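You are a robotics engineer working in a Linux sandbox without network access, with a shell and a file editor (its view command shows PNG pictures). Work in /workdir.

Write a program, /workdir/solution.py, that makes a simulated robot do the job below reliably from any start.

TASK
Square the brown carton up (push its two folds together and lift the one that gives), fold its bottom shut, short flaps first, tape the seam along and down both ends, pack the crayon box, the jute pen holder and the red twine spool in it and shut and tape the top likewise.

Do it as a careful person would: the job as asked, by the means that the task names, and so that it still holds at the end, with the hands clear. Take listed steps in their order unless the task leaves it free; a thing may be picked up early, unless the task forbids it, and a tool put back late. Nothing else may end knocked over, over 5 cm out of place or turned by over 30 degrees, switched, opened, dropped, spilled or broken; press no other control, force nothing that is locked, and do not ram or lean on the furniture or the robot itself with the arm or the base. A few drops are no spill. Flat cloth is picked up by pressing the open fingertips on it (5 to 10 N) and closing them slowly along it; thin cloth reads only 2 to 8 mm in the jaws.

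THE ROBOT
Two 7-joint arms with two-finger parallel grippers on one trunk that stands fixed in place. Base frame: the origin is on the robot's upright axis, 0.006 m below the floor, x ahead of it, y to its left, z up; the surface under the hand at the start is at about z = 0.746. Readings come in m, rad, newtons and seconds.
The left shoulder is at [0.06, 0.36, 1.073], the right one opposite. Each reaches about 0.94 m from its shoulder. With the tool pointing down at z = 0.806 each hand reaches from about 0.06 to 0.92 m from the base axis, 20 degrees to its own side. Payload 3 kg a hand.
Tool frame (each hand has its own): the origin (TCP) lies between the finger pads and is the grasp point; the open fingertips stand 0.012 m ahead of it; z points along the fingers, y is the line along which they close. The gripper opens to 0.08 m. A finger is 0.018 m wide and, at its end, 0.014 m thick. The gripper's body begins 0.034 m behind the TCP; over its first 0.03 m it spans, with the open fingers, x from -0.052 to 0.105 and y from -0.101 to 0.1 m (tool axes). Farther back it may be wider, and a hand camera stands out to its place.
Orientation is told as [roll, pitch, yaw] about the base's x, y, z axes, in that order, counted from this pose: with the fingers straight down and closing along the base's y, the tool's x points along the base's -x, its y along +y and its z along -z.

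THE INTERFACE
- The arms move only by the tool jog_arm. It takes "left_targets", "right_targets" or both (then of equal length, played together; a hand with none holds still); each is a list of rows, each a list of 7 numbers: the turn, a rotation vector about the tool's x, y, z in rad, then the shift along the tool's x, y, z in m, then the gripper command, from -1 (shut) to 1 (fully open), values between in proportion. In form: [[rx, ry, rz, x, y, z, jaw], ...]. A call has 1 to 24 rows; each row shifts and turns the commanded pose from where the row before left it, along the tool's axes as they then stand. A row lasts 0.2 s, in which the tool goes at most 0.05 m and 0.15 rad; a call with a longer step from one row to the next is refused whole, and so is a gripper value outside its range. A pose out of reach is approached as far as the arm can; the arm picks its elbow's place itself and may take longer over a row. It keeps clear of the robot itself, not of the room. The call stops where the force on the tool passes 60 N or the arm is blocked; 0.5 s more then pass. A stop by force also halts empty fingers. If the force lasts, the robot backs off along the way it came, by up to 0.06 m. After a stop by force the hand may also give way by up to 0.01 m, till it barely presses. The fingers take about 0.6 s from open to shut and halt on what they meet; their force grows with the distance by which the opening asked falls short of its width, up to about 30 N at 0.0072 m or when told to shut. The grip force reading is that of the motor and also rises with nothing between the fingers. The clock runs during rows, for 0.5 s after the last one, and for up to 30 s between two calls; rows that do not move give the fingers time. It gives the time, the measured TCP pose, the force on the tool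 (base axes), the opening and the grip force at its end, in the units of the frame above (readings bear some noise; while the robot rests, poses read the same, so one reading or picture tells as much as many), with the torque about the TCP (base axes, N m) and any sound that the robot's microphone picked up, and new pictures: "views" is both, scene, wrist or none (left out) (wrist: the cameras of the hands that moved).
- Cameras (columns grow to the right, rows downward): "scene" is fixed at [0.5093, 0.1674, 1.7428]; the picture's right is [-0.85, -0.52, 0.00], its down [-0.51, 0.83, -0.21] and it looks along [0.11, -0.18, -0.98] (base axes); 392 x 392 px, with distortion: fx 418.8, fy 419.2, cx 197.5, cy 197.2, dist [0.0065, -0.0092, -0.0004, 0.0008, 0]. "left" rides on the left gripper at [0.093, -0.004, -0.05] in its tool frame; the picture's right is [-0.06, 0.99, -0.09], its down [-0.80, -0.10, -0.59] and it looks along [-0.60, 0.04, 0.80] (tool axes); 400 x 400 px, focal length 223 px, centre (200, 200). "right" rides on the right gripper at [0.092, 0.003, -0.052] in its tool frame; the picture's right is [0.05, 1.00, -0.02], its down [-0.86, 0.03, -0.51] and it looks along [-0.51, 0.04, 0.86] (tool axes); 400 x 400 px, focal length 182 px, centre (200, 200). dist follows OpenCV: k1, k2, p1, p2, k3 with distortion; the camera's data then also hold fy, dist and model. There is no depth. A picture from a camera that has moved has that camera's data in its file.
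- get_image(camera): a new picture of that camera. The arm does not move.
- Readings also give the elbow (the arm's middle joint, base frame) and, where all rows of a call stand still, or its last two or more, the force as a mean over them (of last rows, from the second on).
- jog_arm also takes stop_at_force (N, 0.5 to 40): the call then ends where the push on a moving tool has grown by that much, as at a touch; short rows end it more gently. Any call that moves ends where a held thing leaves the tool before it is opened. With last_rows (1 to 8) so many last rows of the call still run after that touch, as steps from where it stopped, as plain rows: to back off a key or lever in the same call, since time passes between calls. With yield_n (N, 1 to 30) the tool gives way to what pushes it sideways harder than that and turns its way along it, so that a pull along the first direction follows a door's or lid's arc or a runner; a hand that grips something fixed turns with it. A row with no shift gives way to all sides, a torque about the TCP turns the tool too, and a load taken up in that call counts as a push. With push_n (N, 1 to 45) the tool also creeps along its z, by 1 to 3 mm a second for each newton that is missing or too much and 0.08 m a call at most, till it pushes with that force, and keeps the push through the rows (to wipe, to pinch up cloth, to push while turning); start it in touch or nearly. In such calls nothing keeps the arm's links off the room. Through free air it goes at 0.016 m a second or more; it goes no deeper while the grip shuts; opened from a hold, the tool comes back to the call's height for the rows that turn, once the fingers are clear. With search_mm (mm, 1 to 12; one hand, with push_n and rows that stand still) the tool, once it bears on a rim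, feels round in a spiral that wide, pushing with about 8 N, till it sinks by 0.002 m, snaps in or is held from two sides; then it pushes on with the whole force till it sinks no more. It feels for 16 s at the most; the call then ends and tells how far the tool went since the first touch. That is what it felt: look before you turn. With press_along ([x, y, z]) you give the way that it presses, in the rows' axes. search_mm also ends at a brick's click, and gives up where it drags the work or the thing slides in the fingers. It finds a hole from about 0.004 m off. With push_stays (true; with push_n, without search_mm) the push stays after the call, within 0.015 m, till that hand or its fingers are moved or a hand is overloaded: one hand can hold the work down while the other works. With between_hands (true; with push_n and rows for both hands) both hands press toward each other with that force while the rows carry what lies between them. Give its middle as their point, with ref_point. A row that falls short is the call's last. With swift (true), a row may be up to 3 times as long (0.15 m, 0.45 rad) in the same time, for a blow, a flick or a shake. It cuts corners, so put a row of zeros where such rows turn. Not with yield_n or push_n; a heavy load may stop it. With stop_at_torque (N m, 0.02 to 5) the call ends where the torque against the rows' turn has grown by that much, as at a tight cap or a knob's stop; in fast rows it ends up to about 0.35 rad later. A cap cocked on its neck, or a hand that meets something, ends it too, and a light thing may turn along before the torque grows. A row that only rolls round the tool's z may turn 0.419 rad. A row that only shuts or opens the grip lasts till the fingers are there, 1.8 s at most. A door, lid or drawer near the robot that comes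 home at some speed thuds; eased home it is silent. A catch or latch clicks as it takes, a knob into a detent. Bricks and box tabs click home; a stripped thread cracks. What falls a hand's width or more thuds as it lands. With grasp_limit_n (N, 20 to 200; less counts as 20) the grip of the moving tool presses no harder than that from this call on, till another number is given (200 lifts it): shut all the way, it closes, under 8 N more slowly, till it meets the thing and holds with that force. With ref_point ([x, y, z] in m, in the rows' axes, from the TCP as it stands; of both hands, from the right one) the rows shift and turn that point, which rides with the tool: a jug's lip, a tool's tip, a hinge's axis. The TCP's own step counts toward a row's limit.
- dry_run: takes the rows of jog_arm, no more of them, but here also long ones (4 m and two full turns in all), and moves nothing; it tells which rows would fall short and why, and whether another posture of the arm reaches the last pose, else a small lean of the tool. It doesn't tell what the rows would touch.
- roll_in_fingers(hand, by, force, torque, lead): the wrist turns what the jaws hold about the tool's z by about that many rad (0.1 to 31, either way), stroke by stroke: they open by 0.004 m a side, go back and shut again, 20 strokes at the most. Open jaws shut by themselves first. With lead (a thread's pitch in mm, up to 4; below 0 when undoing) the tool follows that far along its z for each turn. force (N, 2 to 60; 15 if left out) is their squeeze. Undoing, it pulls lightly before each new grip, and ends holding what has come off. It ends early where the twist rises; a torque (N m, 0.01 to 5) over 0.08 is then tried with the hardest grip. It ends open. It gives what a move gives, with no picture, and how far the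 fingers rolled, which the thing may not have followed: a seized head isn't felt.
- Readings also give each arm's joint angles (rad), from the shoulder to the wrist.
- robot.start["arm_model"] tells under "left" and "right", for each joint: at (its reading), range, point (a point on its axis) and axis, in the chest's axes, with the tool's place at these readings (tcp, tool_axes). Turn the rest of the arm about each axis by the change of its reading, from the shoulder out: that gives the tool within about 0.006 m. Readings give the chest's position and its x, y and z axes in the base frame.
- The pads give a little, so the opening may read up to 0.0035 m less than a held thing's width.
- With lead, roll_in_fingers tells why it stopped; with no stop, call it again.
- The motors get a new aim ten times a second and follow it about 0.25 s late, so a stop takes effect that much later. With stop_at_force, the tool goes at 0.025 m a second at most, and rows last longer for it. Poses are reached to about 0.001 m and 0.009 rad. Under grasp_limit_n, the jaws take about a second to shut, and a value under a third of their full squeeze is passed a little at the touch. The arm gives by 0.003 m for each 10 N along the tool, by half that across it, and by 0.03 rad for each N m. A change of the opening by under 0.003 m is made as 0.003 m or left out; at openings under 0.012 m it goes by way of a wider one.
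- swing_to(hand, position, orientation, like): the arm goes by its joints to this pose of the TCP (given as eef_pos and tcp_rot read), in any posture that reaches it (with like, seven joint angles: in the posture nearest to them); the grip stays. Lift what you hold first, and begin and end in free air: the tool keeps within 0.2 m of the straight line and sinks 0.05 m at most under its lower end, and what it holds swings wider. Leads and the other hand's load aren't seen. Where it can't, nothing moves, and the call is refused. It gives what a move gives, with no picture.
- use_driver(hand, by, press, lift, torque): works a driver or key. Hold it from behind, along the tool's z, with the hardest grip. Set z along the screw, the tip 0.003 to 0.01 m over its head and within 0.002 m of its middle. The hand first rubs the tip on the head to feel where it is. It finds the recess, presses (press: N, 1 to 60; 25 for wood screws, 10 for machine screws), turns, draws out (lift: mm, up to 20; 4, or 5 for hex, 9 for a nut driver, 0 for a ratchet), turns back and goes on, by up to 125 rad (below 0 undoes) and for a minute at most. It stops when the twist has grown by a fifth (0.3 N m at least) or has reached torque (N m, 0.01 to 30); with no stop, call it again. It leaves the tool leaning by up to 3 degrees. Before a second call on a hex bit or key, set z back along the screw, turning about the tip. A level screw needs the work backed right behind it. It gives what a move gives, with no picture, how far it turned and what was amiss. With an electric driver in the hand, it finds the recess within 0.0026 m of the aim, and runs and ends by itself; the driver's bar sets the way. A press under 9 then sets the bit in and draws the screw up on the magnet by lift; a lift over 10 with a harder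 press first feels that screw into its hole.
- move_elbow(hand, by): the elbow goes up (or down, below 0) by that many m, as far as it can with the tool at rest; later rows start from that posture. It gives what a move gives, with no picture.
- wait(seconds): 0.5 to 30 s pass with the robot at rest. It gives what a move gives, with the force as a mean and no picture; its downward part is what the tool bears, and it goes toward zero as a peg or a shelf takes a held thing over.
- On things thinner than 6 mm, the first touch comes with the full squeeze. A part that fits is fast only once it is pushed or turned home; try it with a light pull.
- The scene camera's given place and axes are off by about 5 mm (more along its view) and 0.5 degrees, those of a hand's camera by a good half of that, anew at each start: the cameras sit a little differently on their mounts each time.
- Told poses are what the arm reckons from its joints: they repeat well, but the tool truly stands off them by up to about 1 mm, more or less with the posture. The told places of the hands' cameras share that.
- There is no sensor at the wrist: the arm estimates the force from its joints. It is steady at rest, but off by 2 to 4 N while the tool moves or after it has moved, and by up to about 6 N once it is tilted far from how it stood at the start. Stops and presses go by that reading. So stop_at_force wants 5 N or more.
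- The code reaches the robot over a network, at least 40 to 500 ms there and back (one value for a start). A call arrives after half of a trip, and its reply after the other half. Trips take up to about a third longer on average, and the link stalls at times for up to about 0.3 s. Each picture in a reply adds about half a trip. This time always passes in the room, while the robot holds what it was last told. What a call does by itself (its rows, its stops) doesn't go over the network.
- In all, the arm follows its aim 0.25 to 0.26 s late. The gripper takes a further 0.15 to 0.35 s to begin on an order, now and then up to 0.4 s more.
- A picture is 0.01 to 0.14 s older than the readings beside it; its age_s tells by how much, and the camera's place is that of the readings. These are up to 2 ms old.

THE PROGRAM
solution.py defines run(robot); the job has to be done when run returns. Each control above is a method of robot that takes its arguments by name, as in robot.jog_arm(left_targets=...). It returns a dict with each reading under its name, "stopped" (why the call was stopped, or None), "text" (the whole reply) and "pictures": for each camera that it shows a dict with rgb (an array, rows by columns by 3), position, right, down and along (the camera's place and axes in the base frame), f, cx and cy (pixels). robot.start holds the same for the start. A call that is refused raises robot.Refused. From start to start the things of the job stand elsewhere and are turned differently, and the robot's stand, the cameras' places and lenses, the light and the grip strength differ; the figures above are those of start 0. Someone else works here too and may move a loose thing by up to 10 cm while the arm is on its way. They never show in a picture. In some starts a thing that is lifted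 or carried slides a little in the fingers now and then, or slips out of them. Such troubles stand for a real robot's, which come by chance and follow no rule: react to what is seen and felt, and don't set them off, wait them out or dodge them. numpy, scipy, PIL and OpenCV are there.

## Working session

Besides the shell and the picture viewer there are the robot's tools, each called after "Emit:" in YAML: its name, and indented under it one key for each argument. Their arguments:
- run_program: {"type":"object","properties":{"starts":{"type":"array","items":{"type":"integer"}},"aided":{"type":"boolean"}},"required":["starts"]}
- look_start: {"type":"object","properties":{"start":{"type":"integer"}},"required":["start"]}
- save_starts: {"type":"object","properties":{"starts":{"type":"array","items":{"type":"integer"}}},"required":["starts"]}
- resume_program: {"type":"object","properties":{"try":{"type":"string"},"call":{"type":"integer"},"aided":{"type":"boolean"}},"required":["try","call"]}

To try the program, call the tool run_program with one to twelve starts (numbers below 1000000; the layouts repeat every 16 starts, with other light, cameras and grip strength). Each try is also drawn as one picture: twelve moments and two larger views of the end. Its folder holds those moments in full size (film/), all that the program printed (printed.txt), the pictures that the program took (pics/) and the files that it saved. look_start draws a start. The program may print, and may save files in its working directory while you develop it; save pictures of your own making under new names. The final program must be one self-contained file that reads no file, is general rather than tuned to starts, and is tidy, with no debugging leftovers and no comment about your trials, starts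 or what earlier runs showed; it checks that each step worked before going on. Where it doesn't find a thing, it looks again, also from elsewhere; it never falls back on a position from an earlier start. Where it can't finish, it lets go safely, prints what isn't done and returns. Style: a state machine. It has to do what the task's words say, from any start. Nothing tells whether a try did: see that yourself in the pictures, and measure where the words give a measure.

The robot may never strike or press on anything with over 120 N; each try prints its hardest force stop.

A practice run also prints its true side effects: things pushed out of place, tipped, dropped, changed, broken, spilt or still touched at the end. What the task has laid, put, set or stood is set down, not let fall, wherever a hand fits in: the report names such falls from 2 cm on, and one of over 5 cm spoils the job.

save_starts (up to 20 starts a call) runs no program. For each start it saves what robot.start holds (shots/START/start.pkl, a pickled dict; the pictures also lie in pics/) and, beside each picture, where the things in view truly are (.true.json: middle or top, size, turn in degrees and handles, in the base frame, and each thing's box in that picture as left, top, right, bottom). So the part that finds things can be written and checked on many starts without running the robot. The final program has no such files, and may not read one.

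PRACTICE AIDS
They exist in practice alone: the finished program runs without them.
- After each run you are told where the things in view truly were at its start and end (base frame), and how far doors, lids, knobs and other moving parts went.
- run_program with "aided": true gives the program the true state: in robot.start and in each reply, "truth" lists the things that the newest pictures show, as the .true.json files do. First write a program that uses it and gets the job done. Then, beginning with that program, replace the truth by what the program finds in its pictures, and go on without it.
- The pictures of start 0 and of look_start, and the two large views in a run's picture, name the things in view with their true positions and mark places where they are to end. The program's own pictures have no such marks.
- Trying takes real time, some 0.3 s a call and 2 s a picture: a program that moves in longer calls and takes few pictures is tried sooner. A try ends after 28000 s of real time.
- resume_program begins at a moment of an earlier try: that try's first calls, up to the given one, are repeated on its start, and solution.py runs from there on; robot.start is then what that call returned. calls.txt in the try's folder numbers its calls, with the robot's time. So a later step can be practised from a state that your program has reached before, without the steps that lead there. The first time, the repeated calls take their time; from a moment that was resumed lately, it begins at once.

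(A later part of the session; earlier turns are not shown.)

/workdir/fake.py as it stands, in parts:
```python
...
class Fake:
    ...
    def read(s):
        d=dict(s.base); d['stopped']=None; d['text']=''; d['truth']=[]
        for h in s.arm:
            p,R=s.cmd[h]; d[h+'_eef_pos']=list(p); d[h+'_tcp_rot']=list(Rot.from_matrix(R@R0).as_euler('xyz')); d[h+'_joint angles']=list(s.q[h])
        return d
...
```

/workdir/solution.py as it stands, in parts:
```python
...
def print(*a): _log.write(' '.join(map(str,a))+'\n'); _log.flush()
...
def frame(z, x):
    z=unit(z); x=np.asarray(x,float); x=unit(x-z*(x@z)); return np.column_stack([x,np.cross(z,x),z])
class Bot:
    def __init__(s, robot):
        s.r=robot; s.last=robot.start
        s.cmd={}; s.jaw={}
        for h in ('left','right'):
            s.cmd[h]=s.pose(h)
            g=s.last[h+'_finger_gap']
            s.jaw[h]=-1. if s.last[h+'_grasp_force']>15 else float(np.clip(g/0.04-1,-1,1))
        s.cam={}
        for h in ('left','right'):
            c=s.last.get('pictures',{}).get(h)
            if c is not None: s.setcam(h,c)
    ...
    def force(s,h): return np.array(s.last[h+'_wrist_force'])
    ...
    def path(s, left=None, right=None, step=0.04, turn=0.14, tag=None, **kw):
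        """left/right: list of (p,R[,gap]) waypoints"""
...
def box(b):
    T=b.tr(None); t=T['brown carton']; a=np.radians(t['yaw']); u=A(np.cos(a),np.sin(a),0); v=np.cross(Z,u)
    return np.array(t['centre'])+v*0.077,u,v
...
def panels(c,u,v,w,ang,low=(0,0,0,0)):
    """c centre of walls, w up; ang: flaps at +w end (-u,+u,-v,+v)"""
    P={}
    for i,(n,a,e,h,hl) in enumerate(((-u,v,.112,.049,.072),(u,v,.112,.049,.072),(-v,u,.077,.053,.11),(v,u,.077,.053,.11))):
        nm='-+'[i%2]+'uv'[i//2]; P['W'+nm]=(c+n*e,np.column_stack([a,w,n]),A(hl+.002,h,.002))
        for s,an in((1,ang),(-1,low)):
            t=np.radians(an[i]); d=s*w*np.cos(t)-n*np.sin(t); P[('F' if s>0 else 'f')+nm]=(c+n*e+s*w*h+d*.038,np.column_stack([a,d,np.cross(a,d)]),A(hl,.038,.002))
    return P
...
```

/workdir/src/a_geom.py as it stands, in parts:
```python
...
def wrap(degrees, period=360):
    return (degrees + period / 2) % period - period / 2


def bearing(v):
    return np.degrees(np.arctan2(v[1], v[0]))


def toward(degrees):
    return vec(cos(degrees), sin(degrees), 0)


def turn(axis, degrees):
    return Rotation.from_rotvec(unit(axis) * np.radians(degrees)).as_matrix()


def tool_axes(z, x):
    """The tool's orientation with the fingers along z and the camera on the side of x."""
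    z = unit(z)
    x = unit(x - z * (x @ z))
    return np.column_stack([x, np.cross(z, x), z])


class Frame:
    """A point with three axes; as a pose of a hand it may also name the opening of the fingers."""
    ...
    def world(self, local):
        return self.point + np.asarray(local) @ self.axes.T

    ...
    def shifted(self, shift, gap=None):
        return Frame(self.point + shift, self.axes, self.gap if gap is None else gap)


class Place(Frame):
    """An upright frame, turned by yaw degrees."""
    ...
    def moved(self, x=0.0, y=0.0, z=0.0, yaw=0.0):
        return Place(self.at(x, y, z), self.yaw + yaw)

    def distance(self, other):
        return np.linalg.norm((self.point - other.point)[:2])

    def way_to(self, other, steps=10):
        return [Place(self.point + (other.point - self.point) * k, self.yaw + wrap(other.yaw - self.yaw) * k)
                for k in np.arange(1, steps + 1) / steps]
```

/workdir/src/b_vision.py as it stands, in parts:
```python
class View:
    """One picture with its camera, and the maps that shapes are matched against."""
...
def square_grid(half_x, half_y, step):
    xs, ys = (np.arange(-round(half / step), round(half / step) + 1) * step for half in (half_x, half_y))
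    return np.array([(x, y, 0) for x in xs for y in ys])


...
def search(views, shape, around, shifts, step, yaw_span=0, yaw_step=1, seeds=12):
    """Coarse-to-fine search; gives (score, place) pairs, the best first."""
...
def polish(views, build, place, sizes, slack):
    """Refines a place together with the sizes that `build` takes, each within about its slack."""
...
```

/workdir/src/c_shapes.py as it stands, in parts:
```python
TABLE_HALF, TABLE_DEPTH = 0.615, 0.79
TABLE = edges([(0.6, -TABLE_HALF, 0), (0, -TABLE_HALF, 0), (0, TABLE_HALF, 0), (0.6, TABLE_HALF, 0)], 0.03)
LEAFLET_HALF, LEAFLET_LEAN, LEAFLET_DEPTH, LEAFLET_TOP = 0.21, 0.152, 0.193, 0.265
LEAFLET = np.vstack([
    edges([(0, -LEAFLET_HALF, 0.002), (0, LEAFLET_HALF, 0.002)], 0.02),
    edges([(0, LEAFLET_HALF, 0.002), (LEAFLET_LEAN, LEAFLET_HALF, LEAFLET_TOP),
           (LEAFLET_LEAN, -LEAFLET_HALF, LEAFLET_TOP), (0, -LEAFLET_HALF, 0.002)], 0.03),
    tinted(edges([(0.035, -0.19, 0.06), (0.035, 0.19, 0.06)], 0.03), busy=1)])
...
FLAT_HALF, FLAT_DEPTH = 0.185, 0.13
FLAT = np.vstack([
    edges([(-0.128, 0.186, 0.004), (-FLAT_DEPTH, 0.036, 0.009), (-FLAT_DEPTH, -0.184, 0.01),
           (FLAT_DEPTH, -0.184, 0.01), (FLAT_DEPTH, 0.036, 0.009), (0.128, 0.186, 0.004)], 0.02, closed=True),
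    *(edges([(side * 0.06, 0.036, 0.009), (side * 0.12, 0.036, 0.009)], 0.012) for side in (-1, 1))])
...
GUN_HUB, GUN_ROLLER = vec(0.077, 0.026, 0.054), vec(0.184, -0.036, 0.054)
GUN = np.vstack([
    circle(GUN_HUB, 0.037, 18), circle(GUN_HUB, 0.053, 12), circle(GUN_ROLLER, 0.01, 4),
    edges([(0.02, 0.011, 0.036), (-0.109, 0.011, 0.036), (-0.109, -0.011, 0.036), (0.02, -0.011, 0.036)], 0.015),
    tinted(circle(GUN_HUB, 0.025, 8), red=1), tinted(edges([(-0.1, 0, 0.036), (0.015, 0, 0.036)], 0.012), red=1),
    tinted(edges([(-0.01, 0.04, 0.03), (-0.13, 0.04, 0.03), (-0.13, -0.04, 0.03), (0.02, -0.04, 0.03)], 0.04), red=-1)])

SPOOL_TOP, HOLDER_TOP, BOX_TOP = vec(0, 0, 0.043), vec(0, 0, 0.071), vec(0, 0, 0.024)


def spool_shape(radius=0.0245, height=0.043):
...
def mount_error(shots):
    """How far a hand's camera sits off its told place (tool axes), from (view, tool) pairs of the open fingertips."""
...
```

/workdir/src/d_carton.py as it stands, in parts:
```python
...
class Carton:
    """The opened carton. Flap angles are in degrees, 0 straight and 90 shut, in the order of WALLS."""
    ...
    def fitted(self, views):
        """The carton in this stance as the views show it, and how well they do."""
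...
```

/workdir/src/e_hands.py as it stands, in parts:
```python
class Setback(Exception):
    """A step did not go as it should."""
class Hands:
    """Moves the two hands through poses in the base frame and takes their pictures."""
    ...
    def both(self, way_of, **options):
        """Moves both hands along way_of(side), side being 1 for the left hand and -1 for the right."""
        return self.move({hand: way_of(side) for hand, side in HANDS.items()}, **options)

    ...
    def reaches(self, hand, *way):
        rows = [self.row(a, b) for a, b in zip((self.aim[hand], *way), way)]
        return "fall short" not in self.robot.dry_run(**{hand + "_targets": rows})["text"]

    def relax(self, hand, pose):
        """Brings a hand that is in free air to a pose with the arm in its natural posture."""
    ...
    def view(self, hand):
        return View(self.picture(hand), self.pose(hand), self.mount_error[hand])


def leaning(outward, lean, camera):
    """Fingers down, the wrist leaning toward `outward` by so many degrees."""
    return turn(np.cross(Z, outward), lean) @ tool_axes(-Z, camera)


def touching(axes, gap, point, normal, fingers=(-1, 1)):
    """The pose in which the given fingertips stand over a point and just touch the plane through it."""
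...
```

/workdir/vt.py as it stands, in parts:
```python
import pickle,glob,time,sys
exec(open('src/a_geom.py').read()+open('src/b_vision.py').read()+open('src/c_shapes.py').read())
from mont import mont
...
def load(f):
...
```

```bash
cd /workdir && python3 - <<'E'
s=open('src/c_shapes.py').read()
s=s.replace("SPOOL_TOP, HOLDER_TOP, BOX_TOP = vec(0, 0, 0.043), vec(0, 0, 0.071), vec(0, 0, 0.024)\n\n","")
open('src/c_shapes.py','w').write(s)
E
cat > src/f_room.py <<'E'
class Thing:
    """Something that is picked up. Its discs (x, y, radius, height) cover it; grips are hand poses in its frame."""

    sizes = slack = ()
    period, squeeze, sure, hands = 0, 20, 0.36, ("left", "right")

    def __init__(self):
        self.place = None

    def find(self, views, around, shifts, step):
        return search(views, self.shape(*self.sizes), around, shifts, step, self.period / 2, 15)[0]

    def cover(self, place=None):
        discs = np.array(self.discs(), float)
        discs[:, :2] = (place or self.place).world(discs[:, :3] * (1, 1, 0))[:, :2]
        return discs


class Gun(Thing):
    name, period, squeeze, sure, hands, width = "tape gun", 360, 200, 0.45, ("right",), 0.022

    def shape(self):
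        return GUN

    def discs(self):
        return [(*GUN_HUB[:2], 0.056, 0.06), (0.145, -0.012, 0.035, 0.056), (*GUN_ROLLER[:2], 0.02, 0.056),
                *((x, 0, 0.016, 0.042) for x in (-0.095, -0.06, -0.025, 0.01))]

    def grips(self):
        return [Frame((0, 0, 0.029), tool_axes(-Z, -X), 0.06)]


class CrayonBox(Thing):
    name, period, sure = "crayon box", 180, 0.24
    sizes, slack, shape = (0.05, 0.025, 0.024), (0.004, 0.002, 0.002), staticmethod(box_shape)
    width = property(lambda self: 2 * self.sizes[1])

    def discs(self):
        return [(x, 0, 0.033, self.sizes[2]) for x in (-0.028, 0.028)]

    def grips(self):
        """Near either end and leaning back over the box, as the hand has to lean to get down into the carton."""
        return [Frame((end * 0.033, 0, self.sizes[2]), leaning(-end * X, 34, end * X), self.width + 0.022)
                for end in (1, -1)]


class Round(Thing):
    width = property(lambda self: 2 * self.sizes[0])

    def discs(self):
        return [(0, 0, *self.sizes)]

    def grips(self):
        return [Frame((0, 0, self.sizes[1] - 0.01), leaning(-toward(yaw), self.lean, toward(yaw)),
                      min(self.width + 0.022, OPEN)) for yaw in range(0, 360, 15)]


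class Spool(Round):
    name, lean, sure = "twine spool", 20, 0.4
    sizes, slack, shape = (0.0245, 0.043), (0.0015, 0.0015), staticmethod(spool_shape)


class Holder(Round):
    name, lean, sure = "pen holder", 0, 0.33
    sizes, slack, shape = (0.028, 0.071), (0.003, 0.005), staticmethod(holder_shape)


def carried(place, grip):
    return Frame(place.world(grip.point), place.axes @ grip.axes, grip.gap)


def hand_balls(pose):
    """Balls that cover a hand: their middles in the base frame, and their radii."""
    balls = [(0, y, z, 0.024) for y in np.linspace(-0.08, 0.08, 7) for z in (-0.056, -0.09)]
    balls += [(0, side * (pose.gap / 2 + y), z, 0.01) for side in (-1, 1) for y, z in ((0.006, 0.003), (0.017, -0.024))]
    balls += [(0.09, 0, -0.063, 0.022), (-0.04, 0, -0.06, 0.02), (0, 0, -0.15, 0.05), (0, 0, -0.22, 0.055)]
    balls = np.array(balls)
    return pose.world(balls[:, :3]), balls[:, 3]


def beyond(place, points, low, high):
    """The distance of points from a box (or, with two bounds each, an oblong) that is given in a frame."""
    local = place.local(points)[..., :len(low)]
    return np.linalg.norm(np.maximum(np.maximum(low - local, local - high), 0), axis=-1)


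class Room:
    """Where everything stands, and where there is room."""

    SHOULDERS = {"left": vec(0.06, 0.36, 1.073), "right": vec(0.06, -0.36, 1.073)}

    def __init__(self):
        self.table = self.leaflet = self.flat = self.work = None
        self.gun, self.box, self.spool, self.holder = Gun(), CrayonBox(), Spool(), Holder()
        self.loose = [self.gun, self.spool, self.holder, self.box]

    def set_height(self, z):
        for place in (self.table, self.leaflet, self.flat, *(thing.place for thing in self.loose)):
            place.point[2] = z

    def from_leaflet(self, points):
        x, y, z = np.moveaxis(self.leaflet.local(points), -1, 0)
        face = (z * LEAFLET_LEAN - x * LEAFLET_TOP) / np.hypot(LEAFLET_LEAN, LEAFLET_TOP)
        return np.max([face, np.abs(y) - LEAFLET_HALF, x - LEAFLET_DEPTH, z - LEAFLET_TOP], 0)

    def from_rim(self, points):
        x, y, _ = np.moveaxis(self.table.local(points), -1, 0)
        return np.minimum(x, TABLE_HALF - np.abs(y))

    def from_thing(self, thing, points):
        discs = thing.cover()
        aside = np.linalg.norm(points[..., None, :2] - discs[:, :2], axis=-1) - discs[:, 2]
        return np.maximum(aside, points[..., None, 2] - self.table.point[2] - discs[:, 3]).min(-1)

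    def clearance(self, points, but=None):
        wall = TABLE_HALF - self.table.local(points)[..., 1]
        things = [self.from_thing(thing, points) for thing in self.loose if thing is not but and thing.place]
        return np.min([self.from_leaflet(points), wall, *things], 0)

    def from_flat(self, points, place=None):
        return beyond(place or self.flat, points, vec(-FLAT_DEPTH, -FLAT_HALF), vec(FLAT_DEPTH, FLAT_HALF))

    def from_work(self, points, tall):
        """The distance from where carton and hands pass low over the table."""
        wrists = 0.4 if tall else 0.3
        return np.min([beyond(self.work, points, vec(-0.14, -0.24), vec(0.14, 0.21)),
                       beyond(self.work, points, vec(-0.05, -0.31), vec(0.08, wrists)),
                       *(self.from_flat(points, place) for place in [self.flat, *self.flat.way_to(self.squaring)])], 0)

    @property
    def squaring(self):
        return self.work.moved(y=-0.035)

    def stretch(self, hand, points):
        return np.linalg.norm(points - self.SHOULDERS[hand], axis=-1)

    def choose_work_place(self):
        """The place and heading for the standing carton that leaves the arms and the tape gun most room."""
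        spots = vec(0.57, -0.1, self.table.point[2]) + square_grid(0.2, 0.45, 0.005)
        choices = []
        for heading in range(-45, 21, 5):
            def at(*offset):
                return spots + turn(Z, heading) @ offset

            wants = [(self.from_rim(spots), 0.125), (self.from_rim(at(0, 0.15, 0)), 0.03),
                     (self.from_leaflet(at(0.28, 0, 0.15)), 0.02), (self.from_leaflet(at(0.13, 0.15, 0)), 0.02),
                     (self.from_leaflet(at(0.13, -0.22, 0)), 0.02), (self.from_leaflet(at(0.13, -0.03, 0)), 0.02),
                     (self.from_thing(self.gun, spots), 0.17), (np.linalg.norm(spots - self.gun.place.point, axis=1), 0.24),
                     (0.73, self.stretch("right", at(0.2, -0.21, 0.31))), (self.stretch("right", at(-0.28, -0.21, 0.2)), 0.3),
                     (0.72, self.stretch("left", at(0.06, 0, 0.45))), (np.linalg.norm(at(-0.37, 0, 0)[:, :2], axis=1), 0.17)]
            cost = sum(np.maximum(need - have, 0) ** 2 for have, need in wants)
            cost += 0.02 * (np.sum((spots[:, :2] - (0.58, 0)) ** 2, 1) + (0.004 * heading) ** 2)
            choices.append((cost.min(), heading, spots[cost.argmin()]))
        _, heading, spot = min(choices)
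        self.work = Place(spot, heading)

    def in_the_way(self, thing):
        discs = thing.cover()
        points = np.column_stack([discs[:, :2], np.full(len(discs), self.table.point[2])])
        return (self.from_work(points, thing is self.holder) - discs[:, 2]).min() < 0

    def parking(self, thing, hand):
        """The nearest place for a thing that is off the work and leaves room to take it again."""
        spots = self.table.at(0.25) + square_grid(0.25, TABLE_HALF, 0.015) @ self.table.axes.T
        discs = np.array(thing.discs())
        yaws = {self.gun: range(-60, 61, 10), self.box: range(45, 181, 15)}.get(thing, [thing.place.yaw])
        choices = []
        for yaw in yaws:
            points = spots[:, None] + (discs[:, :3] * (1, 1, 0)) @ turn(Z, yaw).T
            wants = [(self.from_work(points, thing is self.holder), 0.015, 3), (self.from_rim(points), 0.02, 3),
                     (self.clearance(points, thing), 0.035, 3), (self.clearance(points, thing), 0.08, 0.1)]
            cost = sum(weight * np.maximum(need - (have - discs[:, 2]).min(1), 0) for have, need, weight in wants)
            cost += np.maximum(self.stretch(hand, spots + 0.33 * Z) - 0.7, 0) + 0.00002 * abs(wrap(yaw - thing.place.yaw))
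            cost += 0.02 * np.linalg.norm(spots - thing.place.point, axis=1)
            choices.append((cost.min(), yaw, spots[cost.argmin()]))
        _, yaw, spot = min(choices)
        return Place(spot, thing.place.yaw + wrap(yaw - thing.place.yaw, thing.period or 360))


E
cat > src/g_job.py <<'E'
ROLLER = vec(-0.184, -0.036, 0)


class Job:
    """The job as a state machine: each state is a method that does one step, checks it and gives the next state."""

    def __init__(self, robot):
        self.hands, self.room = Hands(robot), Room()
        self.carton = self.gun_home = None
        self.packed = []

    # Looking

    def rest(self, place, height=0.4):
        """Both hands go to either side above a place, their cameras looking at it."""
        def pose(side):
            outward = toward(place.yaw + side * 130)
            return Frame(place.point + 0.2 * outward + height * Z, leaning(outward, 5, outward), OPEN)

        self.hands.both(lambda side: [pose(side)])
        for hand, side in HANDS.items():
            self.hands.relax(hand, pose(side))
        return [self.hands.view(hand) for hand in HANDS]

    def see_flat(self):
        room = self.room
        views = self.rest(Place(room.flat.point, room.flat.yaw / 2), 0.3)
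        score, place = search(views, FLAT, room.flat, square_grid(0.13, 0.13, 0.012), 0.012, 45, 5)[0]
        if score < 0.25:
            raise Setback("the flat carton is not where it was")
        shift, room.flat = place.distance(room.flat), place
        return shift

    def see_carton(self, **expected):
        carton = replace(self.carton, **expected)
        score, carton = carton.fitted(self.rest(carton.place, 0.34 if carton.upright else 0.4))
        if score < 0.15:
            raise Setback(f"the carton does not stand {carton.stance}")
        self.carton = carton
        return carton

    def see_thing(self, thing, hand):
        """Looks at a thing from where the hand is, and tells how far it is from where it was thought to be."""
        views = [self.hands.view(hand)]
        shifts = square_grid(0.13, 0.13, 0.008)
        shifts = shifts[self.room.clearance(thing.place.world(shifts), thing) > 0.01]
        score, place = thing.find(views, thing.place, shifts, 0.008)
        if score < thing.sure:
            raise Setback(f"the {thing.name} is not where it was")
        place, thing.sizes = polish(views, thing.shape, place, type(thing).sizes, thing.slack)
        place = Place(place.point, place.yaw if thing.period else thing.place.yaw)
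        shift, thing.place = place.distance(thing.place) + 0.001 * abs(place.yaw - thing.place.yaw), place
        return shift

    # Getting ready

    def survey(self):
        hands, room = self.hands, self.room
        start = hands.robot.start["pictures"]
        shots = {hand: [(View(start[hand]), hands.pose(hand))] for hand in HANDS}
        hands.both(lambda side: [Frame((0.4, side * 0.3, 1.2), DOWN, OPEN)])
        views = [View(hands.picture("scene"))]
        for hand in HANDS:
            picture = hands.picture(hand)
            hands.mount_error[hand] = mount_error(shots[hand] + [(View(picture), hands.pose(hand))])
            views.append(View(picture, hands.pose(hand), hands.mount_error[hand]))
        score, flat = search(views, FLAT, Place((0.58, 0, 0.74)), square_grid(0.24, 0.62, 0.024), 0.024, 72, 8, 20)[0]
        views += self.rest(Place(flat.point, bearing(flat.point)), 0.36)
        near = square_grid(0.03, 0.03, 0.006)
        score, flat = max((search(views[1:], FLAT, flat.moved(z=z), near, 0.006, 6, 2, 1)[0]
                           for z in np.arange(-0.03, 0.031, 0.004)), key=lambda pair: pair[0])
        if score < 0.25:
            raise Setback("the flat carton is not to be seen")
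        room.flat = flat
        front = Place(flat.point, bearing(flat.point)).moved(-0.2)
        room.table = search(views, TABLE, front, square_grid(0.2, 0.3, 0.03), 0.03, 36, 4, 20)[0][1]
        room.leaflet = search(views, LEAFLET, room.table.moved(0.42), square_grid(0.18, 0.36, 0.024), 0.024, 42, 7, 20)[0][1]
        middle = room.table.moved(0.25)
        for thing in room.loose:
            step = 0.024 if thing is room.gun else 0.012
            shifts = square_grid(0.26, TABLE_HALF, step)
            spots = middle.world(shifts)
            score, thing.place = thing.find(views, middle, shifts[(room.clearance(spots, thing) > 0.015)
                                                                  & ((room.from_flat(spots) > 0) | (thing is room.gun))], step)
            if score < thing.sure / 2:
                raise Setback(f"the {thing.name} is not to be seen")
        return self.feel_table

    def feel_table(self):
        hands, room = self.hands, self.room
        spots = room.flat.world(square_grid(0.3, 0.45, 0.01))
        free = np.min([room.clearance(spots) - 0.09, room.from_flat(spots), room.from_rim(spots)], 0)
        hand, spot = min(((hand, spots[np.argmax(np.minimum(free, 0.05) - 0.02 * abs(room.stretch(hand, spots) - 0.55))])
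                          for hand in HANDS), key=lambda pair: room.stretch(*pair))
        pose = Frame(spot + TIP * Z, hands.aim[hand].axes, 0.02)
        hands.one(hand, pose.shifted(0.2 * Z), pose.shifted(0.015 * Z))
        if not hands.one(hand, pose.shifted(-0.015 * Z), step=0.002, stop_at_force=6):
            raise Setback("the table is not where it was seen")
        room.set_height(hands.pose(hand).point[2] - TIP)
        hands.one(hand, pose.shifted(0.25 * Z))
        self.gun_home = room.gun.place
        room.choose_work_place()
        return self.make_room

    def make_room(self):
        room = self.room
        for thing in (room.gun, room.holder, room.spool, room.box):
            if room.in_the_way(thing):
                self.park(thing)
                return self.make_room
        return self.slide

    def slide(self):
        """Both hands press on the flat carton and slide it to where it is squared."""
        room = self.room
        if self.see_flat() > 0.02:
            return self.make_room
        if room.flat.distance(room.squaring) < 0.012 and abs(room.flat.yaw - room.squaring.yaw) < 3:
            return self.square

        def on(place, side, height):
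            return Frame(place.at(0, side * 0.11, TIP + height), tool_axes(-Z, side * place.left), 0.06)

        self.hands.both(lambda side: [on(room.flat, side, 0.15), on(room.flat, side, 0.03)])
        self.hands.both(lambda side: [on(room.flat, side, 0.005)], step=0.005)
        self.hands.both(lambda side: [on(place, side, 0.005) for place in room.flat.way_to(room.squaring)]
                        + [on(room.squaring, side, 0.1)], step=0.015, spin=0.08)
        return self.slide

    # Picking and placing

    def hand_clearance(self, pose, thing):
        centres, radii = hand_balls(pose)
        room = self.room.clearance(centres, thing)
        if self.carton:
            room = np.minimum(room, beyond(self.carton.place, centres, *self.carton_bounds()))
        return (room - radii).min()

    def carton_bounds(self):
        corners = self.carton.panels().reshape(-1, 3)
        return corners.min(0), corners.max(0)

    def choose_grip(self, thing):
        """The hand and the grip that have room and come most easily."""
        options = []
        for rank, hand in enumerate(thing.hands):
            for grip in thing.grips():
                pose = carried(thing.place, grip)
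                twist = abs(wrap(bearing(pose.axes[:, 0]) - HANDS[hand] * 100))
                cost = 30 * max(0.015 - self.hand_clearance(pose, thing), 0) + (twist / 250) ** 2 + rank
                options.append((cost, hand, grip, pose))
        for _, hand, grip, pose in sorted(options, key=lambda option: option[0]):
            if self.room.stretch(hand, pose.at(z=-0.21)) < 0.8 and self.hands.reaches(hand, pose.shifted(0.2 * Z), pose):
                return hand, grip
        raise Setback(f"no hand reaches the {thing.name}")

    def take(self, thing):
        for _ in range(3):
            hand, grip = self.choose_grip(thing)
            pose = carried(thing.place, grip)
            self.hands.one(hand, pose.shifted(0.22 * Z), pose.shifted(0.13 * Z))
            if self.see_thing(thing, hand) < 0.02:
                break
        self.hands.one(hand, carried(thing.place, grip).shifted(0.07 * Z), carried(thing.place, grip), step=0.02)
        if abs(self.hands.grip(hand, 0, grasp_limit_n=thing.squeeze) - thing.width) > 0.008:
            raise Setback(f"the fingers did not get the {thing.name}")
        return hand, grip

    def put(self, thing, hand, grip, place, rise=0.2):
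        pose = carried(place, grip).shifted(0, 0)
        self.hands.one(hand, pose.shifted(0.012 * Z), step=0.02)
        self.hands.one(hand, pose.shifted(-0.001 * Z), step=0.003, stop_at_force=10)
        self.hands.grip(hand, self.hands.pose(hand).gap + 0.014)
        self.hands.one(hand, self.hands.aim[hand].shifted(rise * Z), step=0.025)
        thing.place = place

    def carry(self, thing, hand, grip, place):
        """Carries a thing to a place, as low as the others allow, and sets it down."""
        way = [thing.place, *thing.place.way_to(place)]
        low = all(self.hand_clearance(carried(step, grip), thing) > 0
                  and self.room.clearance(step.point, thing) > 0.05 for step in way) and thing is not self.room.gun
        lift = (0.012 if low else 0.085) * Z
        self.hands.one(hand, *(carried(step, grip).shifted(lift, 0) for step in way), step=0.025)
        self.put(thing, hand, grip, place)

    def park(self, thing):
        hand, grip = self.take(thing)
        self.carry(thing, hand, grip, self.room.parking(thing, hand))

    # Squaring the carton and turning it

    def square(self):
        """The left fingers back one fold while the right ones push the other toward it and lift it."""
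        hands, flat = self.hands, self.room.flat

        def fold(angle):
            return flat.at(0, FLAT_HALF - 0.04 * min(1, 1 - cos(angle)))

        def backing(angle, push, rise=0.0):
            lean = np.clip((angle - 50) / 2, 0, 22)
            height = 0.001 + 0.018 * sin(lean)
            block = vec(0.046 * cos(lean) - 0.055 * sin(lean), height + 0.046 * sin(lean) + 0.055 * cos(lean))
            inward = min(-BOARD * sin(angle), ((block[1] - BOARD) * cos(angle) - BOARD) / sin(angle) - block[0])
            axes = leaning(flat.left, lean, flat.left)
            return Frame(fold(angle) - flat.left * (inward + push) + Z * (height + rise) - axes @ (-0.009, 0, TIP), axes, 0.04)

        def lifting(angle, push, rise=0.0):
            axes = leaning(-flat.left, 4.5, -flat.ahead)
            pad = fold(angle) - flat.left * (0.22 + 0.15 * cos(angle) + BOARD * sin(angle) - push)
            return Frame(pad + Z * (0.003 + 0.15 * sin(angle) + rise) - axes @ (0, -OPEN / 2, TIP), axes, OPEN)

        def through(stations, step):
            hands.both(lambda side: [(backing if side > 0 else lifting)(*station) for station in stations], step=step)

        through([(2, -0.015, 0.15), (2, -0.008, 0.02), (2, -0.008)], 0.03)
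        through([(2, 0.01), (4, 0.014), (7, 0.016), (10, 0.012)], 0.005)
        through([(15, 0.008), (20, 0.006), (30, 0.005), (40, 0.004)], 0.005)
        through([(angle, 0.003) for angle in range(50, 91, 10)], 0.005)
        hands.move({"left": [backing(97, 0.003)], "right": [lifting(97, 0.003, -0.003)]}, step=0.005)
        hands.one("left", backing(97, -0.015, 0.04), backing(97, -0.1, 0.15), backing(97, -0.14, 0.25))
        hands.one("right", *(lifting(angle, 0, -0.004) for angle in (100, 110, 120, 127, 133, 127, 120, 110, 100, 90)),
                  lifting(90, -0.005, 0.05), step=0.01)
        self.carton = Carton(Place(fold(90) - 0.11 * flat.left, flat.yaw), "lying", skew=14)
        if abs(self.see_carton().skew) > 35:
            raise Setback("the carton fell flat again")
        return self.stand_up

    def roll_over(self, half, height, target, tilt):
        """Both hands squeeze the carton at a height, lift it and roll its near side up; the squeeze ends at target."""
        place = self.carton.place
        start = place.at(z=height)
        top = vec(*(start + target)[:2] / 2, place.point[2] + 0.192)

        def squeeze(side, point, roll, reach=half - 0.003):
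            camera, dip = Z * sin(roll) - place.ahead * cos(roll), tilt * roll / 90
            axes = tool_axes(-side * place.left * cos(dip) - camera * sin(dip), camera)
            return Frame(point + side * place.left * (reach + 0.009 * sin(dip)) - axes @ (0, 0, TIP), axes, 0.03)

        def above(side, point):
            return Frame(point + 0.16 * Z + side * (half + 0.11) * place.left, tool_axes(-Z, -place.ahead), 0.03)

        self.hands.both(lambda side: [above(side, start), squeeze(side, start + 0.07 * Z, 0, half + 0.06),
                                      squeeze(side, start, 0, half + 0.02 + (side < 0) * 0.15 * sin(self.carton.skew))])
        self.hands.both(lambda side: [squeeze(side, start, 0)], step=0.005)
        self.hands.both(lambda side: [squeeze(side, top, roll) for roll in range(0, 91, 10)]
                        + [squeeze(side, target + 0.01 * Z, 90)], step=0.02, spin=0.1)
        self.hands.both(lambda side: [squeeze(side, target, 90), squeeze(side, target, 90, half + 0.025)], step=0.004)
        self.hands.both(lambda side: [squeeze(side, vec(*target[:2], place.point[2] + 0.28), 90, half + 0.06)])

    def stand_up(self):
        work = Place(self.room.work.point, self.carton.place.yaw)
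        self.roll_over(HALF_LENGTH, 0.118, work.at(0.04, 0, 0.129), 0)
        self.see_carton(place=work, stance="across", skew=0)
        return self.fold_short

    def tip_on_end(self):
        place = self.carton.place
        self.roll_over(HALF_WIDTH, 0.129, place.at(0.035, 0, 0.114), 8)
        self.see_carton(place=place.moved(0.035), stance="on end")
        return self.set_upright

    def set_upright(self):
        work = Place(self.room.work.point, self.carton.place.yaw)
        self.carton = replace(self.carton, place=self.carton.place.moved(-0.035))
        self.roll_over(HALF_WIDTH, 0.145, work.at(0.031, 0, 0.09), 8)
        self.see_carton(place=work, stance="along", upright=True, flaps=(0, 0, 0, 0))
        return self.spread

    def swivel(self, stance):
        """The right hand pinches a long flap and turns the carton by a quarter, back onto the work place."""
        carton, work = self.carton, self.room.work
        index, outward, quarter = (2, -X, 90) if carton.stance == "across" else (3, -Y, -90)
        axes = tool_axes(-Z, np.cross(outward, Z))
        pinch = Frame(outward * HALF_WIDTH + Z * (carton.top + 0.058), axes, 0)
        lean = -0.06 * sin(carton.flaps[index]) * outward
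        first = carried(carton.place, pinch.shifted(lean, 0.06))
        self.hands.move({"left": [self.hands.aim["left"].shifted(0.12 * carton.place.left)],
                         "right": [first.shifted(0.08 * Z), first]})
        self.hands.one("right", carried(carton.place, pinch.shifted(0, 0.04)), step=0.01)
        if not 0.0015 < self.hands.grip("right", 0, grasp_limit_n=200) < 0.006:
            raise Setback("the fingers did not get the flap")
        self.hands.one("right", *(carried(place, pinch) for place in carton.place.way_to(work.moved(yaw=quarter), 20)))
        self.hands.grip("right", 0.05)
        self.hands.one("right", self.hands.aim["right"].shifted(0.08 * Z))
        flaps = carton.flaps
        self.see_carton(place=work, stance=stance, flaps=(flaps[1], flaps[0], flaps[3], flaps[2]))

    # The flaps

    def on_flap(self, side, angle, radius, lean, off=0.0, face=1):
        """A fingertip on the flap at one side, `radius` from its crease; face is 1 outside and -1 inside."""
        carton = self.carton
        outward = side * carton.place.left
        along, normal = Z * cos(angle) - outward * sin(angle), face * (outward * cos(angle) + Z * sin(angle))
        if carton.stance == "across":
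            crease = carton.place.at(0.004, side * HALF_LENGTH, carton.middle + SHORT_HINGE) - 0.008 * carton.place.ahead
            axes, fingers = leaning(outward, lean, toward(carton.place.yaw + side * 158)), (-side,)
        else:
            crease = carton.place.at(0, side * HALF_WIDTH, carton.middle + LONG_HINGE)
            axes, fingers = leaning(outward, lean, outward), (-1, 1)
        return touching(axes, 0.06, crease + along * radius + normal * (0.002 + off), normal, fingers)

    def fold_short(self):
        """Bends the short flaps far in, so that they spring back to about level."""
        arc = [(0, 0.055, 40), (15, 0.054, 40), (30, 0.052, 38), (45, 0.05, 35), (60, 0.046, 32), (75, 0.042, 28),
               (90, 0.036, 20), (105, 0.032, 20), (120, 0.03, 20), (135, 0.03, 20)]
        deep = [(145, 0.03, 12), (155, 0.03, 12), (166, 0.03, 12), (166, 0.03, 12), (150, 0.03, 12)]
        for stations, step in (([(0, 0.13, 30, 0.04), (0, 0.055, 40, 0.015)], 0.04), (arc, 0.006), (deep, 0.003),
                               (arc[:5:-1] + [(90, 0.03, 25, 0.12)], 0.012)):
            self.hands.both(lambda side: [self.on_flap(side, *station) for station in stations], step=step)
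        if min(self.see_carton(flaps=(84, 84, *self.carton.flaps[LONG])).flaps[SHORT]) < 70:
            raise Setback("a short flap sprang back")
        return self.turn_along

    def turn_along(self):
        self.swivel("along")
        return self.fold_long

    def turn_across(self):
        self.swivel("across")
        return self.fold_short

    def fold_long(self):
        first = int(min(0, *self.carton.flaps[LONG]))

        def arc(angles):
            return lambda side: [self.on_flap(side, angle, 0.055 - 0.015 * max(angle, 0) / 90, 35) for angle in angles]

        self.hands.both(lambda side: [self.on_flap(side, first, 0.14, 35, 0.04), self.on_flap(side, first, 0.055, 35, 0.02)])
        self.hands.both(arc(range(first, 45, 15)), step=0.004)
        self.hands.both(arc((45, 60, 75, 90, 96)), step=0.004)
        self.hands.both(lambda side: arc((75, 60, 45, 30))(side) + [self.on_flap(side, 0, 0.14, 35, 0.04)], step=0.012)
        if min(self.see_carton(flaps=(84, 84, 45, 45)).flaps[LONG]) < 30:
            raise Setback("a long flap sprang back")
        return self.tape

    def spread(self):
        """Bends the long flaps out, to make room for the hand in the carton."""
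        def arc(angles):
            return lambda side: [self.on_flap(side, -a, 0.055 - a / 9000, 15 + a / 10, face=-1) for a in angles]

        self.hands.both(lambda side: [self.on_flap(side, 0, radius, 15, off, -1)
                                      for radius, off in ((0.14, 0), (0.1, 0.012), (0.055, 0.012))])
        self.hands.both(arc(range(15, 151, 15)), step=0.005)
        self.hands.both(lambda side: arc(range(135, 14, -15))(side) + [self.on_flap(side, -15, 0.14, 15, face=-1)], step=0.012)
        if max(self.see_carton(flaps=(0, 0, -74, -74)).flaps[LONG]) > -60:
            raise Setback("a long flap sprang back")
        return self.pack

    def raise_long(self):
        first = int(min(self.carton.flaps[LONG]))

        def under(side, angle, off=0.0):
            return self.on_flap(side, angle, 0.06, np.interp(angle, (-70, -20), (52, 35)), off)

        def outside(side):
            return under(side, first, 0.01).shifted(0.03 * side * self.carton.place.left)

        self.hands.both(lambda side: [outside(side).shifted(0.1 * Z), outside(side)])
        self.hands.both(lambda side: [under(side, first, 0.01)] + [under(side, a) for a in np.linspace(first, 30, 8)], step=0.006)
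        self.hands.both(lambda side: [under(side, a) for a in (15, 0, -15, -30)] + [under(side, -30).shifted(0.1 * Z)], step=0.015)
        if max(map(abs, self.see_carton(flaps=(0, 0, -12, -12)).flaps[LONG])) > 30:
            raise Setback("a long flap does not stay up")
        return self.turn_across

    # Taping

    def hold_seam(self, x):
        """The left fingertips press both long flaps flat."""
        place = self.carton.place
        pose = Frame(place.at(x, 0, self.carton.top + 0.002), tool_axes(-Z, -place.ahead), OPEN)
        self.hands.one("left", pose.shifted(0.12 * Z + 0.12 * place.left), pose.shifted(0.07 * Z))
        self.hands.one("left", pose, step=0.006)

    def leave_seam(self):
        pose = self.hands.aim["left"]
        self.hands.one("left", pose.shifted(0.07 * Z), pose.shifted(0.12 * Z + 0.24 * self.carton.place.left))

    def tape(self):
        hands, room, place = self.hands, self.room, self.carton.place

        def roller(x, z, pitch, y=0.0):
            axes = tool_axes(place.left, Z * cos(pitch) - place.ahead * sin(pitch))
            return Frame(place.at(x, y, self.carton.top + z) - axes @ ROLLER, axes, 0)

        def roll(*stations, step=0.006):
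            hands.one("right", *(roller(*station) for station in stations), step=step)

        hands.one("left", hands.aim["left"].shifted(0.12 * place.left))
        _, grip = self.take(room.gun)
        parked = room.gun.place
        hands.one("right", hands.aim["right"].shifted(0.05 * Z), step=0.01)
        over = Frame(place.at(-0.05, -0.3, 0.33), tool_axes(-Z, -place.ahead), 0)
        hands.one("right", hands.aim["right"].shifted(0.25 * Z), over, roller(0.02, 0.08, 0, -0.27),
                  roller(0.135, 0.08, -5))
        self.hold_seam(-0.07)
        roll((0.135, -0.055, -5), step=0.02)
        roll((0.118, -0.055, -5), step=0.004)
        roll((0.118, -0.005, -10))
        roll((0.118, 0.004, -10), (0.116, 0.008, -10), (0.110, 0.009, -10), (0.104, 0.006, -10), step=0.003)
        roll((0.08, 0.007, 0), (0.045, 0.007, 0))
        self.leave_seam()
        roll((-0.095, 0.007, 10), step=0.008)
        roll((-0.1, 0.007, 55), step=0.008)
        self.hold_seam(0.06)
        roll((-0.108, 0.007, 55), (-0.11, 0.016, 55), (-0.128, 0.016, 60), (-0.128, -0.008, 60), step=0.003)
        roll((-0.117, -0.008, 60), step=0.003)
        roll((-0.117, -0.055, 60))
        roll((-0.117, -0.055, 48), (-0.117, -0.055, 36))
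        roll((-0.15, -0.055, 36))
        hands.one("right", roller(-0.15, 0.0, 20, -0.27), over)
        self.leave_seam()
        home = self.gun_home if self.carton.upright else parked
        hands.one("right", carried(home, grip).shifted(0.28 * Z, 0))
        self.put(room.gun, "right", grip, home)
        self.see_carton(flaps=(90, 90, 90, 90))
        return None if self.carton.upright else self.tip_on_end

    # Packing

    def pack(self):
        """The crayon box goes flat across the middle and the other two stand on it, clear of the short flaps' swing."""
        hands, room, place = self.hands, self.room, self.carton.place
        thing = next((thing for thing in (room.box, room.spool, room.holder) if thing in room.loose), None)
        if thing is None:
            return self.raise_long
        hands.move({"right": [Frame(place.at(-0.1, -0.36, 0.32), hands.aim["right"].axes)]})
        hand, grip = self.take(thing)
        side = HANDS[hand]
        y, z = {room.box: (0.006, BOARD), room.spool: (0.039, BOARD + room.box.sizes[2]),
                room.holder: (-0.026, BOARD + room.box.sizes[2])}[thing]
        goal = Place(place.at(0, side * y, z), place.yaw + side * 90 - bearing(grip.axes[:, 0]))
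        pose = carried(goal, grip).shifted(0, 0)
        high = pose.shifted((0.16 - z) * Z)
        hands.one(hand, hands.aim[hand].shifted(0.16 * Z), high.shifted(side * 0.2 * place.left), high, step=0.03)
        self.put(thing, hand, grip, goal.moved(z=0.004 * (thing is room.box)))
        room.loose.remove(thing)
        return self.pack

    def run(self, state=None):
        state = state or self.survey
        while state:
            state = self.step(state)

    def step(self, state):
        return state()


def run(robot):
    Job(robot).run()
E
cat > src/dev.py <<'E'


# ---------------- DEV ONLY ----------------
import pickle, base64, zlib, traceback, sys, io
np.set_printoptions(precision=3, suppress=True, linewidth=170)
_log=open('log.txt','w')
def L(*a): _log.write(' '.join(map(str,a))+'\n'); _log.flush()
I=lambda v:','.join(str(int(round(x))) for x in v)
class Spy:
    def __init__(s,r,n): s.r=r; s.n=n; s.start=r.start; s.Refused=r.Refused; s.T={}; s.fresh=set(); s.note(r.start); s.pics=[]; s.job=None
    def note(s,r):
        t=r.get('truth') or []
        if isinstance(t,dict): t=t['things']
        if t: s.T.update({x['name'].replace('brown carton ',''):x for x in t})
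    def __getattr__(s,k):
        f=getattr(s.r,k)
        def g(**a):
            s.n+=1; r=f(**a); s.note(r)
            if k=='dry_run' and 'fall short' in r['text']: L('   dry',r['text'][:170])
            if k=='get_image':
                c=a['camera']; h=s.job.hands; t=None if c=='scene' else (h.pose(c).point,h.pose(c).axes,h.pose(c).gap,h.mount_error[c])
                pickle.dump((s.state,c,r['pictures'][c],t,dict(s.T)),open(f'p{s.n:03d}.pkl','wb'))
            return r
        return g
    def truth(s):
        o=sorted([''.join(w[0] for w in n.split()[:2]).upper()+f"={t['now']:.0f}" for n,t in s.T.items() if 'now' in t and abs(t['now'])>0.5 and n not in('back wall','right wall')],key=lambda x:x[1]+x[0])
        for n in('brown carton','back wall','red tape gun','crayon box','red twine spool','jute pen holder','carton leaflet'):
            t=s.T.get(n)
            if t:
                x=f"{n.split()[-1]}:{I(1000*np.array(t['centre']))}/{t.get('yaw') or 0:.0f}"+(f"/t{t['tilt']:.0f}" if t.get('tilt') else '')
                if s.__dict__.get('o'+n)!=x: o.append(x)
                s.__dict__['o'+n]=x
        return ' '.join(o)
P=lambda p:f'{I(p.point*1000)}/{p.yaw:.1f}'
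class _Un(pickle.Unpickler):
    def persistent_load(s,k): return globals()[k]
class _Pk(pickle.Pickler):
    def persistent_id(s,o): return o.__name__ if isinstance(o,type) and globals().get(o.__name__) is o and o.__module__==Job.__module__ else None
def run(robot):
    spy=Spy(robot,RESUME[0] if RESUME else 0)
    mv=Hands.move
    def move(h,ways,*a,**k):
        n=len(h.heard); r=None
        try: r=mv(h,ways,*a,**k); return r
        finally:
            f=sys._getframe(1)
            while f.f_code.co_name in('one','both','grip','through','roll','move'): f=f.f_back
            o=f'  {spy.n} {f.f_code.co_name}:{f.f_lineno}'
            for c in ways:
                p=h.pose(c); t=ways[c][-1]; o+=f" | {c[0]} {I(p.point*1000)} e={I((p.point-t.point)*1000)} r={np.degrees(np.linalg.norm(h.row(p,t)[:3])):.0f} F={I(h.force(c))} g={p.gap*1000:.0f}"
            L(o,h.heard[n:].replace('heard: ',''),(h.state['stopped'] or '')[:100])
    Hands.move=move
    def spyon(o,name,fmt):
        f=o[name] if isinstance(o,dict) else getattr(o,name)
        def g(*a,**k): r=f(*a,**k); L('  >',spy.n,name,fmt(r,*a)); return r
        o.__setitem__(name,g) if isinstance(o,dict) else setattr(o,name,g)
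    def cf(r,*a):
        c=r[1]; o=f'{r[0]:.2f} {c.stance} {P(c.place)} {c.flaps} skew {c.skew} moved {I(1000*a[0].place.local(c.place.point)[:2])}'
        if 'back wall' in spy.T and 'brown carton' in spy.T: o+=' err '+I(1000*(c.place.point-(np.array(spy.T['brown carton']['centre'])+spy.T['brown carton' if c.stance=='lying' else 'back wall']['centre'])/2)[:2])
        return o
    spyon(Carton,'fitted',cf)
    spyon(Thing,'find',lambda r,*a:f'{a[0].name} {r[0]:.2f} {P(r[1])}')
    spyon(globals(),'polish',lambda r,*a:f'{P(r[0])} {np.round(r[1]*1000,1)}')
    spyon(Job,'see_flat',lambda r,j,*a:P(j.room.flat))
    spyon(Room,'choose_work_place',lambda r,m:f'work {P(m.work)} flat {P(m.flat)} table {P(m.table)} leaflet {P(m.leaflet)}')
    job=Job(spy); first=None
    if RESUME:
        name,d,hd=_Un(io.BytesIO(zlib.decompress(base64.b64decode(RESUME[1])))).load(); job.__dict__.update(d); job.hands.__dict__.update(hd); first=getattr(job,name)
    spy.job=job; st=Job.step
    def step(j,state):
        name=spy.state=state.__name__; L(f"== {spy.n} {name} t={j.hands.state['t']:.0f}",spy.truth())
        f=open(f's{spy.n:03d}_{name}.pkl','wb'); _Pk(f).dump((name,{k:v for k,v in j.__dict__.items() if k!='hands'},{k:v for k,v in j.hands.__dict__.items() if k not in('robot','state')})); f.close()
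        if name in STOP and spy.n>(RESUME[0] if RESUME else 0): return None
        return st(j,state)
    Job.step=step
    try: job.run(first)
    except Exception: L('EXC',traceback.format_exc()[-900:])
    L('== end',spy.n,spy.truth())
E
cat > build.py <<'E'
"""build.py final | build.py [stop=a,b] [from=runs/X/sNNN_state.pkl]"""
import sys,glob,base64,zlib,os
o=dict(a.split('=') if '=' in a else (a,1) for a in sys.argv[1:])
s=''.join(open(f).read() for f in sorted(glob.glob('/workdir/src/?_*.py')))
if 'final' not in o:
    r=None
    if 'from' in o: f=glob.glob(o['from'])[0]; r=(int(os.path.basename(f)[1:4]),base64.b64encode(zlib.compress(open(f,'rb').read())).decode()); print(f)
    s+=open('/workdir/src/dev.py').read()+f"RESUME={r!r}\nSTOP={str(o.get('stop','')).split(',')!r}\n"
open('/workdir/solution.py','w').write(s); compile(s,'solution.py','exec')
E
python3 build.py && python3 -c "import solution" && wc -l src/*
```

```text
   89 src/a_geom.py
  150 src/b_vision.py
   67 src/c_shapes.py
   80 src/d_carton.py
   78 src/dev.py
  114 src/e_hands.py
  179 src/f_room.py
  450 src/g_job.py
 1207 total
```

Emit:
run_program:
  starts: [17]
  aided: true

```text
start 17: the program ran to its end; ended at 184 s after 97 calls; force stops 1, the hardest at 62 N; side effects: carton back bottom is still touched; carton front bottom is still touched; picture: runs/044_start17/film.png
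truly, at the start (base frame, m): brown carton middle [0.614, 0.016, 0.749], turned -86.0 degrees; crayon box middle [0.757, 0.284, 0.76], turned -97.0 degrees; brown carton inside top [0.567, 0.013, 0.825], turned -86.0 degrees; jute pen holder middle [0.503, 0.285, 0.783], turned 88.0 degrees; red twine spool middle [0.667, 0.366, 0.768], turned -141.0 degrees; brown carton back bottom flap middle [0.534, -0.14, 0.758], turned to 0.0 degrees (shut 90.0, open 0.0); brown carton front bottom flap middle [0.523, 0.01, 0.749], turned to 0.0 degrees (shut 90.0, open 0.0); brown carton left bottom flap middle [0.524, 0.045, 0.755], turned to 0.0 degrees (shut 90.0, open 0.0); brown carton right bottom flap middle [0.54, -0.174, 0.751], turned to -0.0 degrees (shut 90.0, open 0.0); brown carton back wall middle [0.625, -0.133, 0.758], turned to 178.0 degrees (shut 90.0, open 0.0); brown carton left wall middle [0.611, 0.051, 0.755], turned to 2.0 degrees (shut 90.0, open 0.0); brown carton right wall middle [0.627, -0.168, 0.751], turned to 2.0 degrees (shut 90.0, open 0.0)
truly, at the end (base frame, m): brown carton middle [0.575, -0.081, 0.876], turned 0.0 degrees; crayon box middle [0.757, 0.284, 0.76], turned -97.0 degrees; brown carton inside top [0.575, -0.004, 0.923], turned 0.0 degrees; jute pen holder middle [0.495, 0.433, 0.783], turned 88.0 degrees; red twine spool middle [0.667, 0.366, 0.768], turned -141.0 degrees; brown carton back bottom flap middle [0.575, 0.059, 0.965], turned to 21.4 degrees (shut 90.0, open 0.0); brown carton front bottom flap middle [0.575, -0.067, 0.965], turned to 21.5 degrees (shut 90.0, open 0.0); brown carton back wall middle [0.575, 0.073, 0.876], turned to 90.1 degrees (shut 90.0, open 0.0); brown carton right bottom flap middle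 [0.649, -0.004, 0.93], turned to 82.2 degrees (shut 90.0, open 0.0); brown carton left bottom flap middle [0.501, -0.003, 0.93], turned to 82.3 degrees (shut 90.0, open 0.0); brown carton left wall middle [0.463, -0.003, 0.876], turned to 89.9 degrees (shut 90.0, open 0.0); brown carton back top flap middle [0.575, 0.072, 0.785], turned to 1.8 degrees (shut 90.0, open 0.0); brown carton front top flap middle [0.575, -0.081, 0.785], turned to -0.0 degrees (shut 90.0, open 0.0); brown carton left top flap middle [0.463, -0.003, 0.789], turned to -0.0 degrees (shut 90.0, open 0.0); carton leaflet middle [0.928, -0.021, 0.88], turned -90.0 degrees; red tape gun middle [0.58, -0.381, 0.776], turned -41.0 degrees
truly, parts that move: brown carton back bottom flap turns from 90 (shut) to 0 (open) degrees: 0 at the start, -0.1 to 21.4 on the way, 21.4 at the end; brown carton front bottom flap turns from 90 (shut) to 0 (open) degrees: 0 at the start, -0.2 to 21.5 on the way, 21.5 at the end; brown carton left bottom flap turns from 90 (shut) to 0 (open) degrees: 0 at the start, 0 to 144.4 on the way, 82.3 at the end; brown carton right bottom flap turns from 90 (shut) to 0 (open) degrees: -0 at the start, -0 to 143.4 on the way, 82.2 at the end; brown carton back wall turns from 90 (shut) to 0 (open) degrees: 178 at the start, 86.6 to 178 on the way, 90.1 at the end; brown carton left wall turns from 90 (shut) to 0 (open) degrees: 2 at the start, 2 to 93.4 on the way, 89.9 at the end; brown carton right wall turns from 90 (shut) to 0 (open) degrees: 2 at the start, 2 to 93.4 on the way, 89.9 at the end; brown carton left top flap turns from 90 (shut) to 0 (open) degrees: 0 at the start, 0 to 0 on the way, -0 at the end
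```

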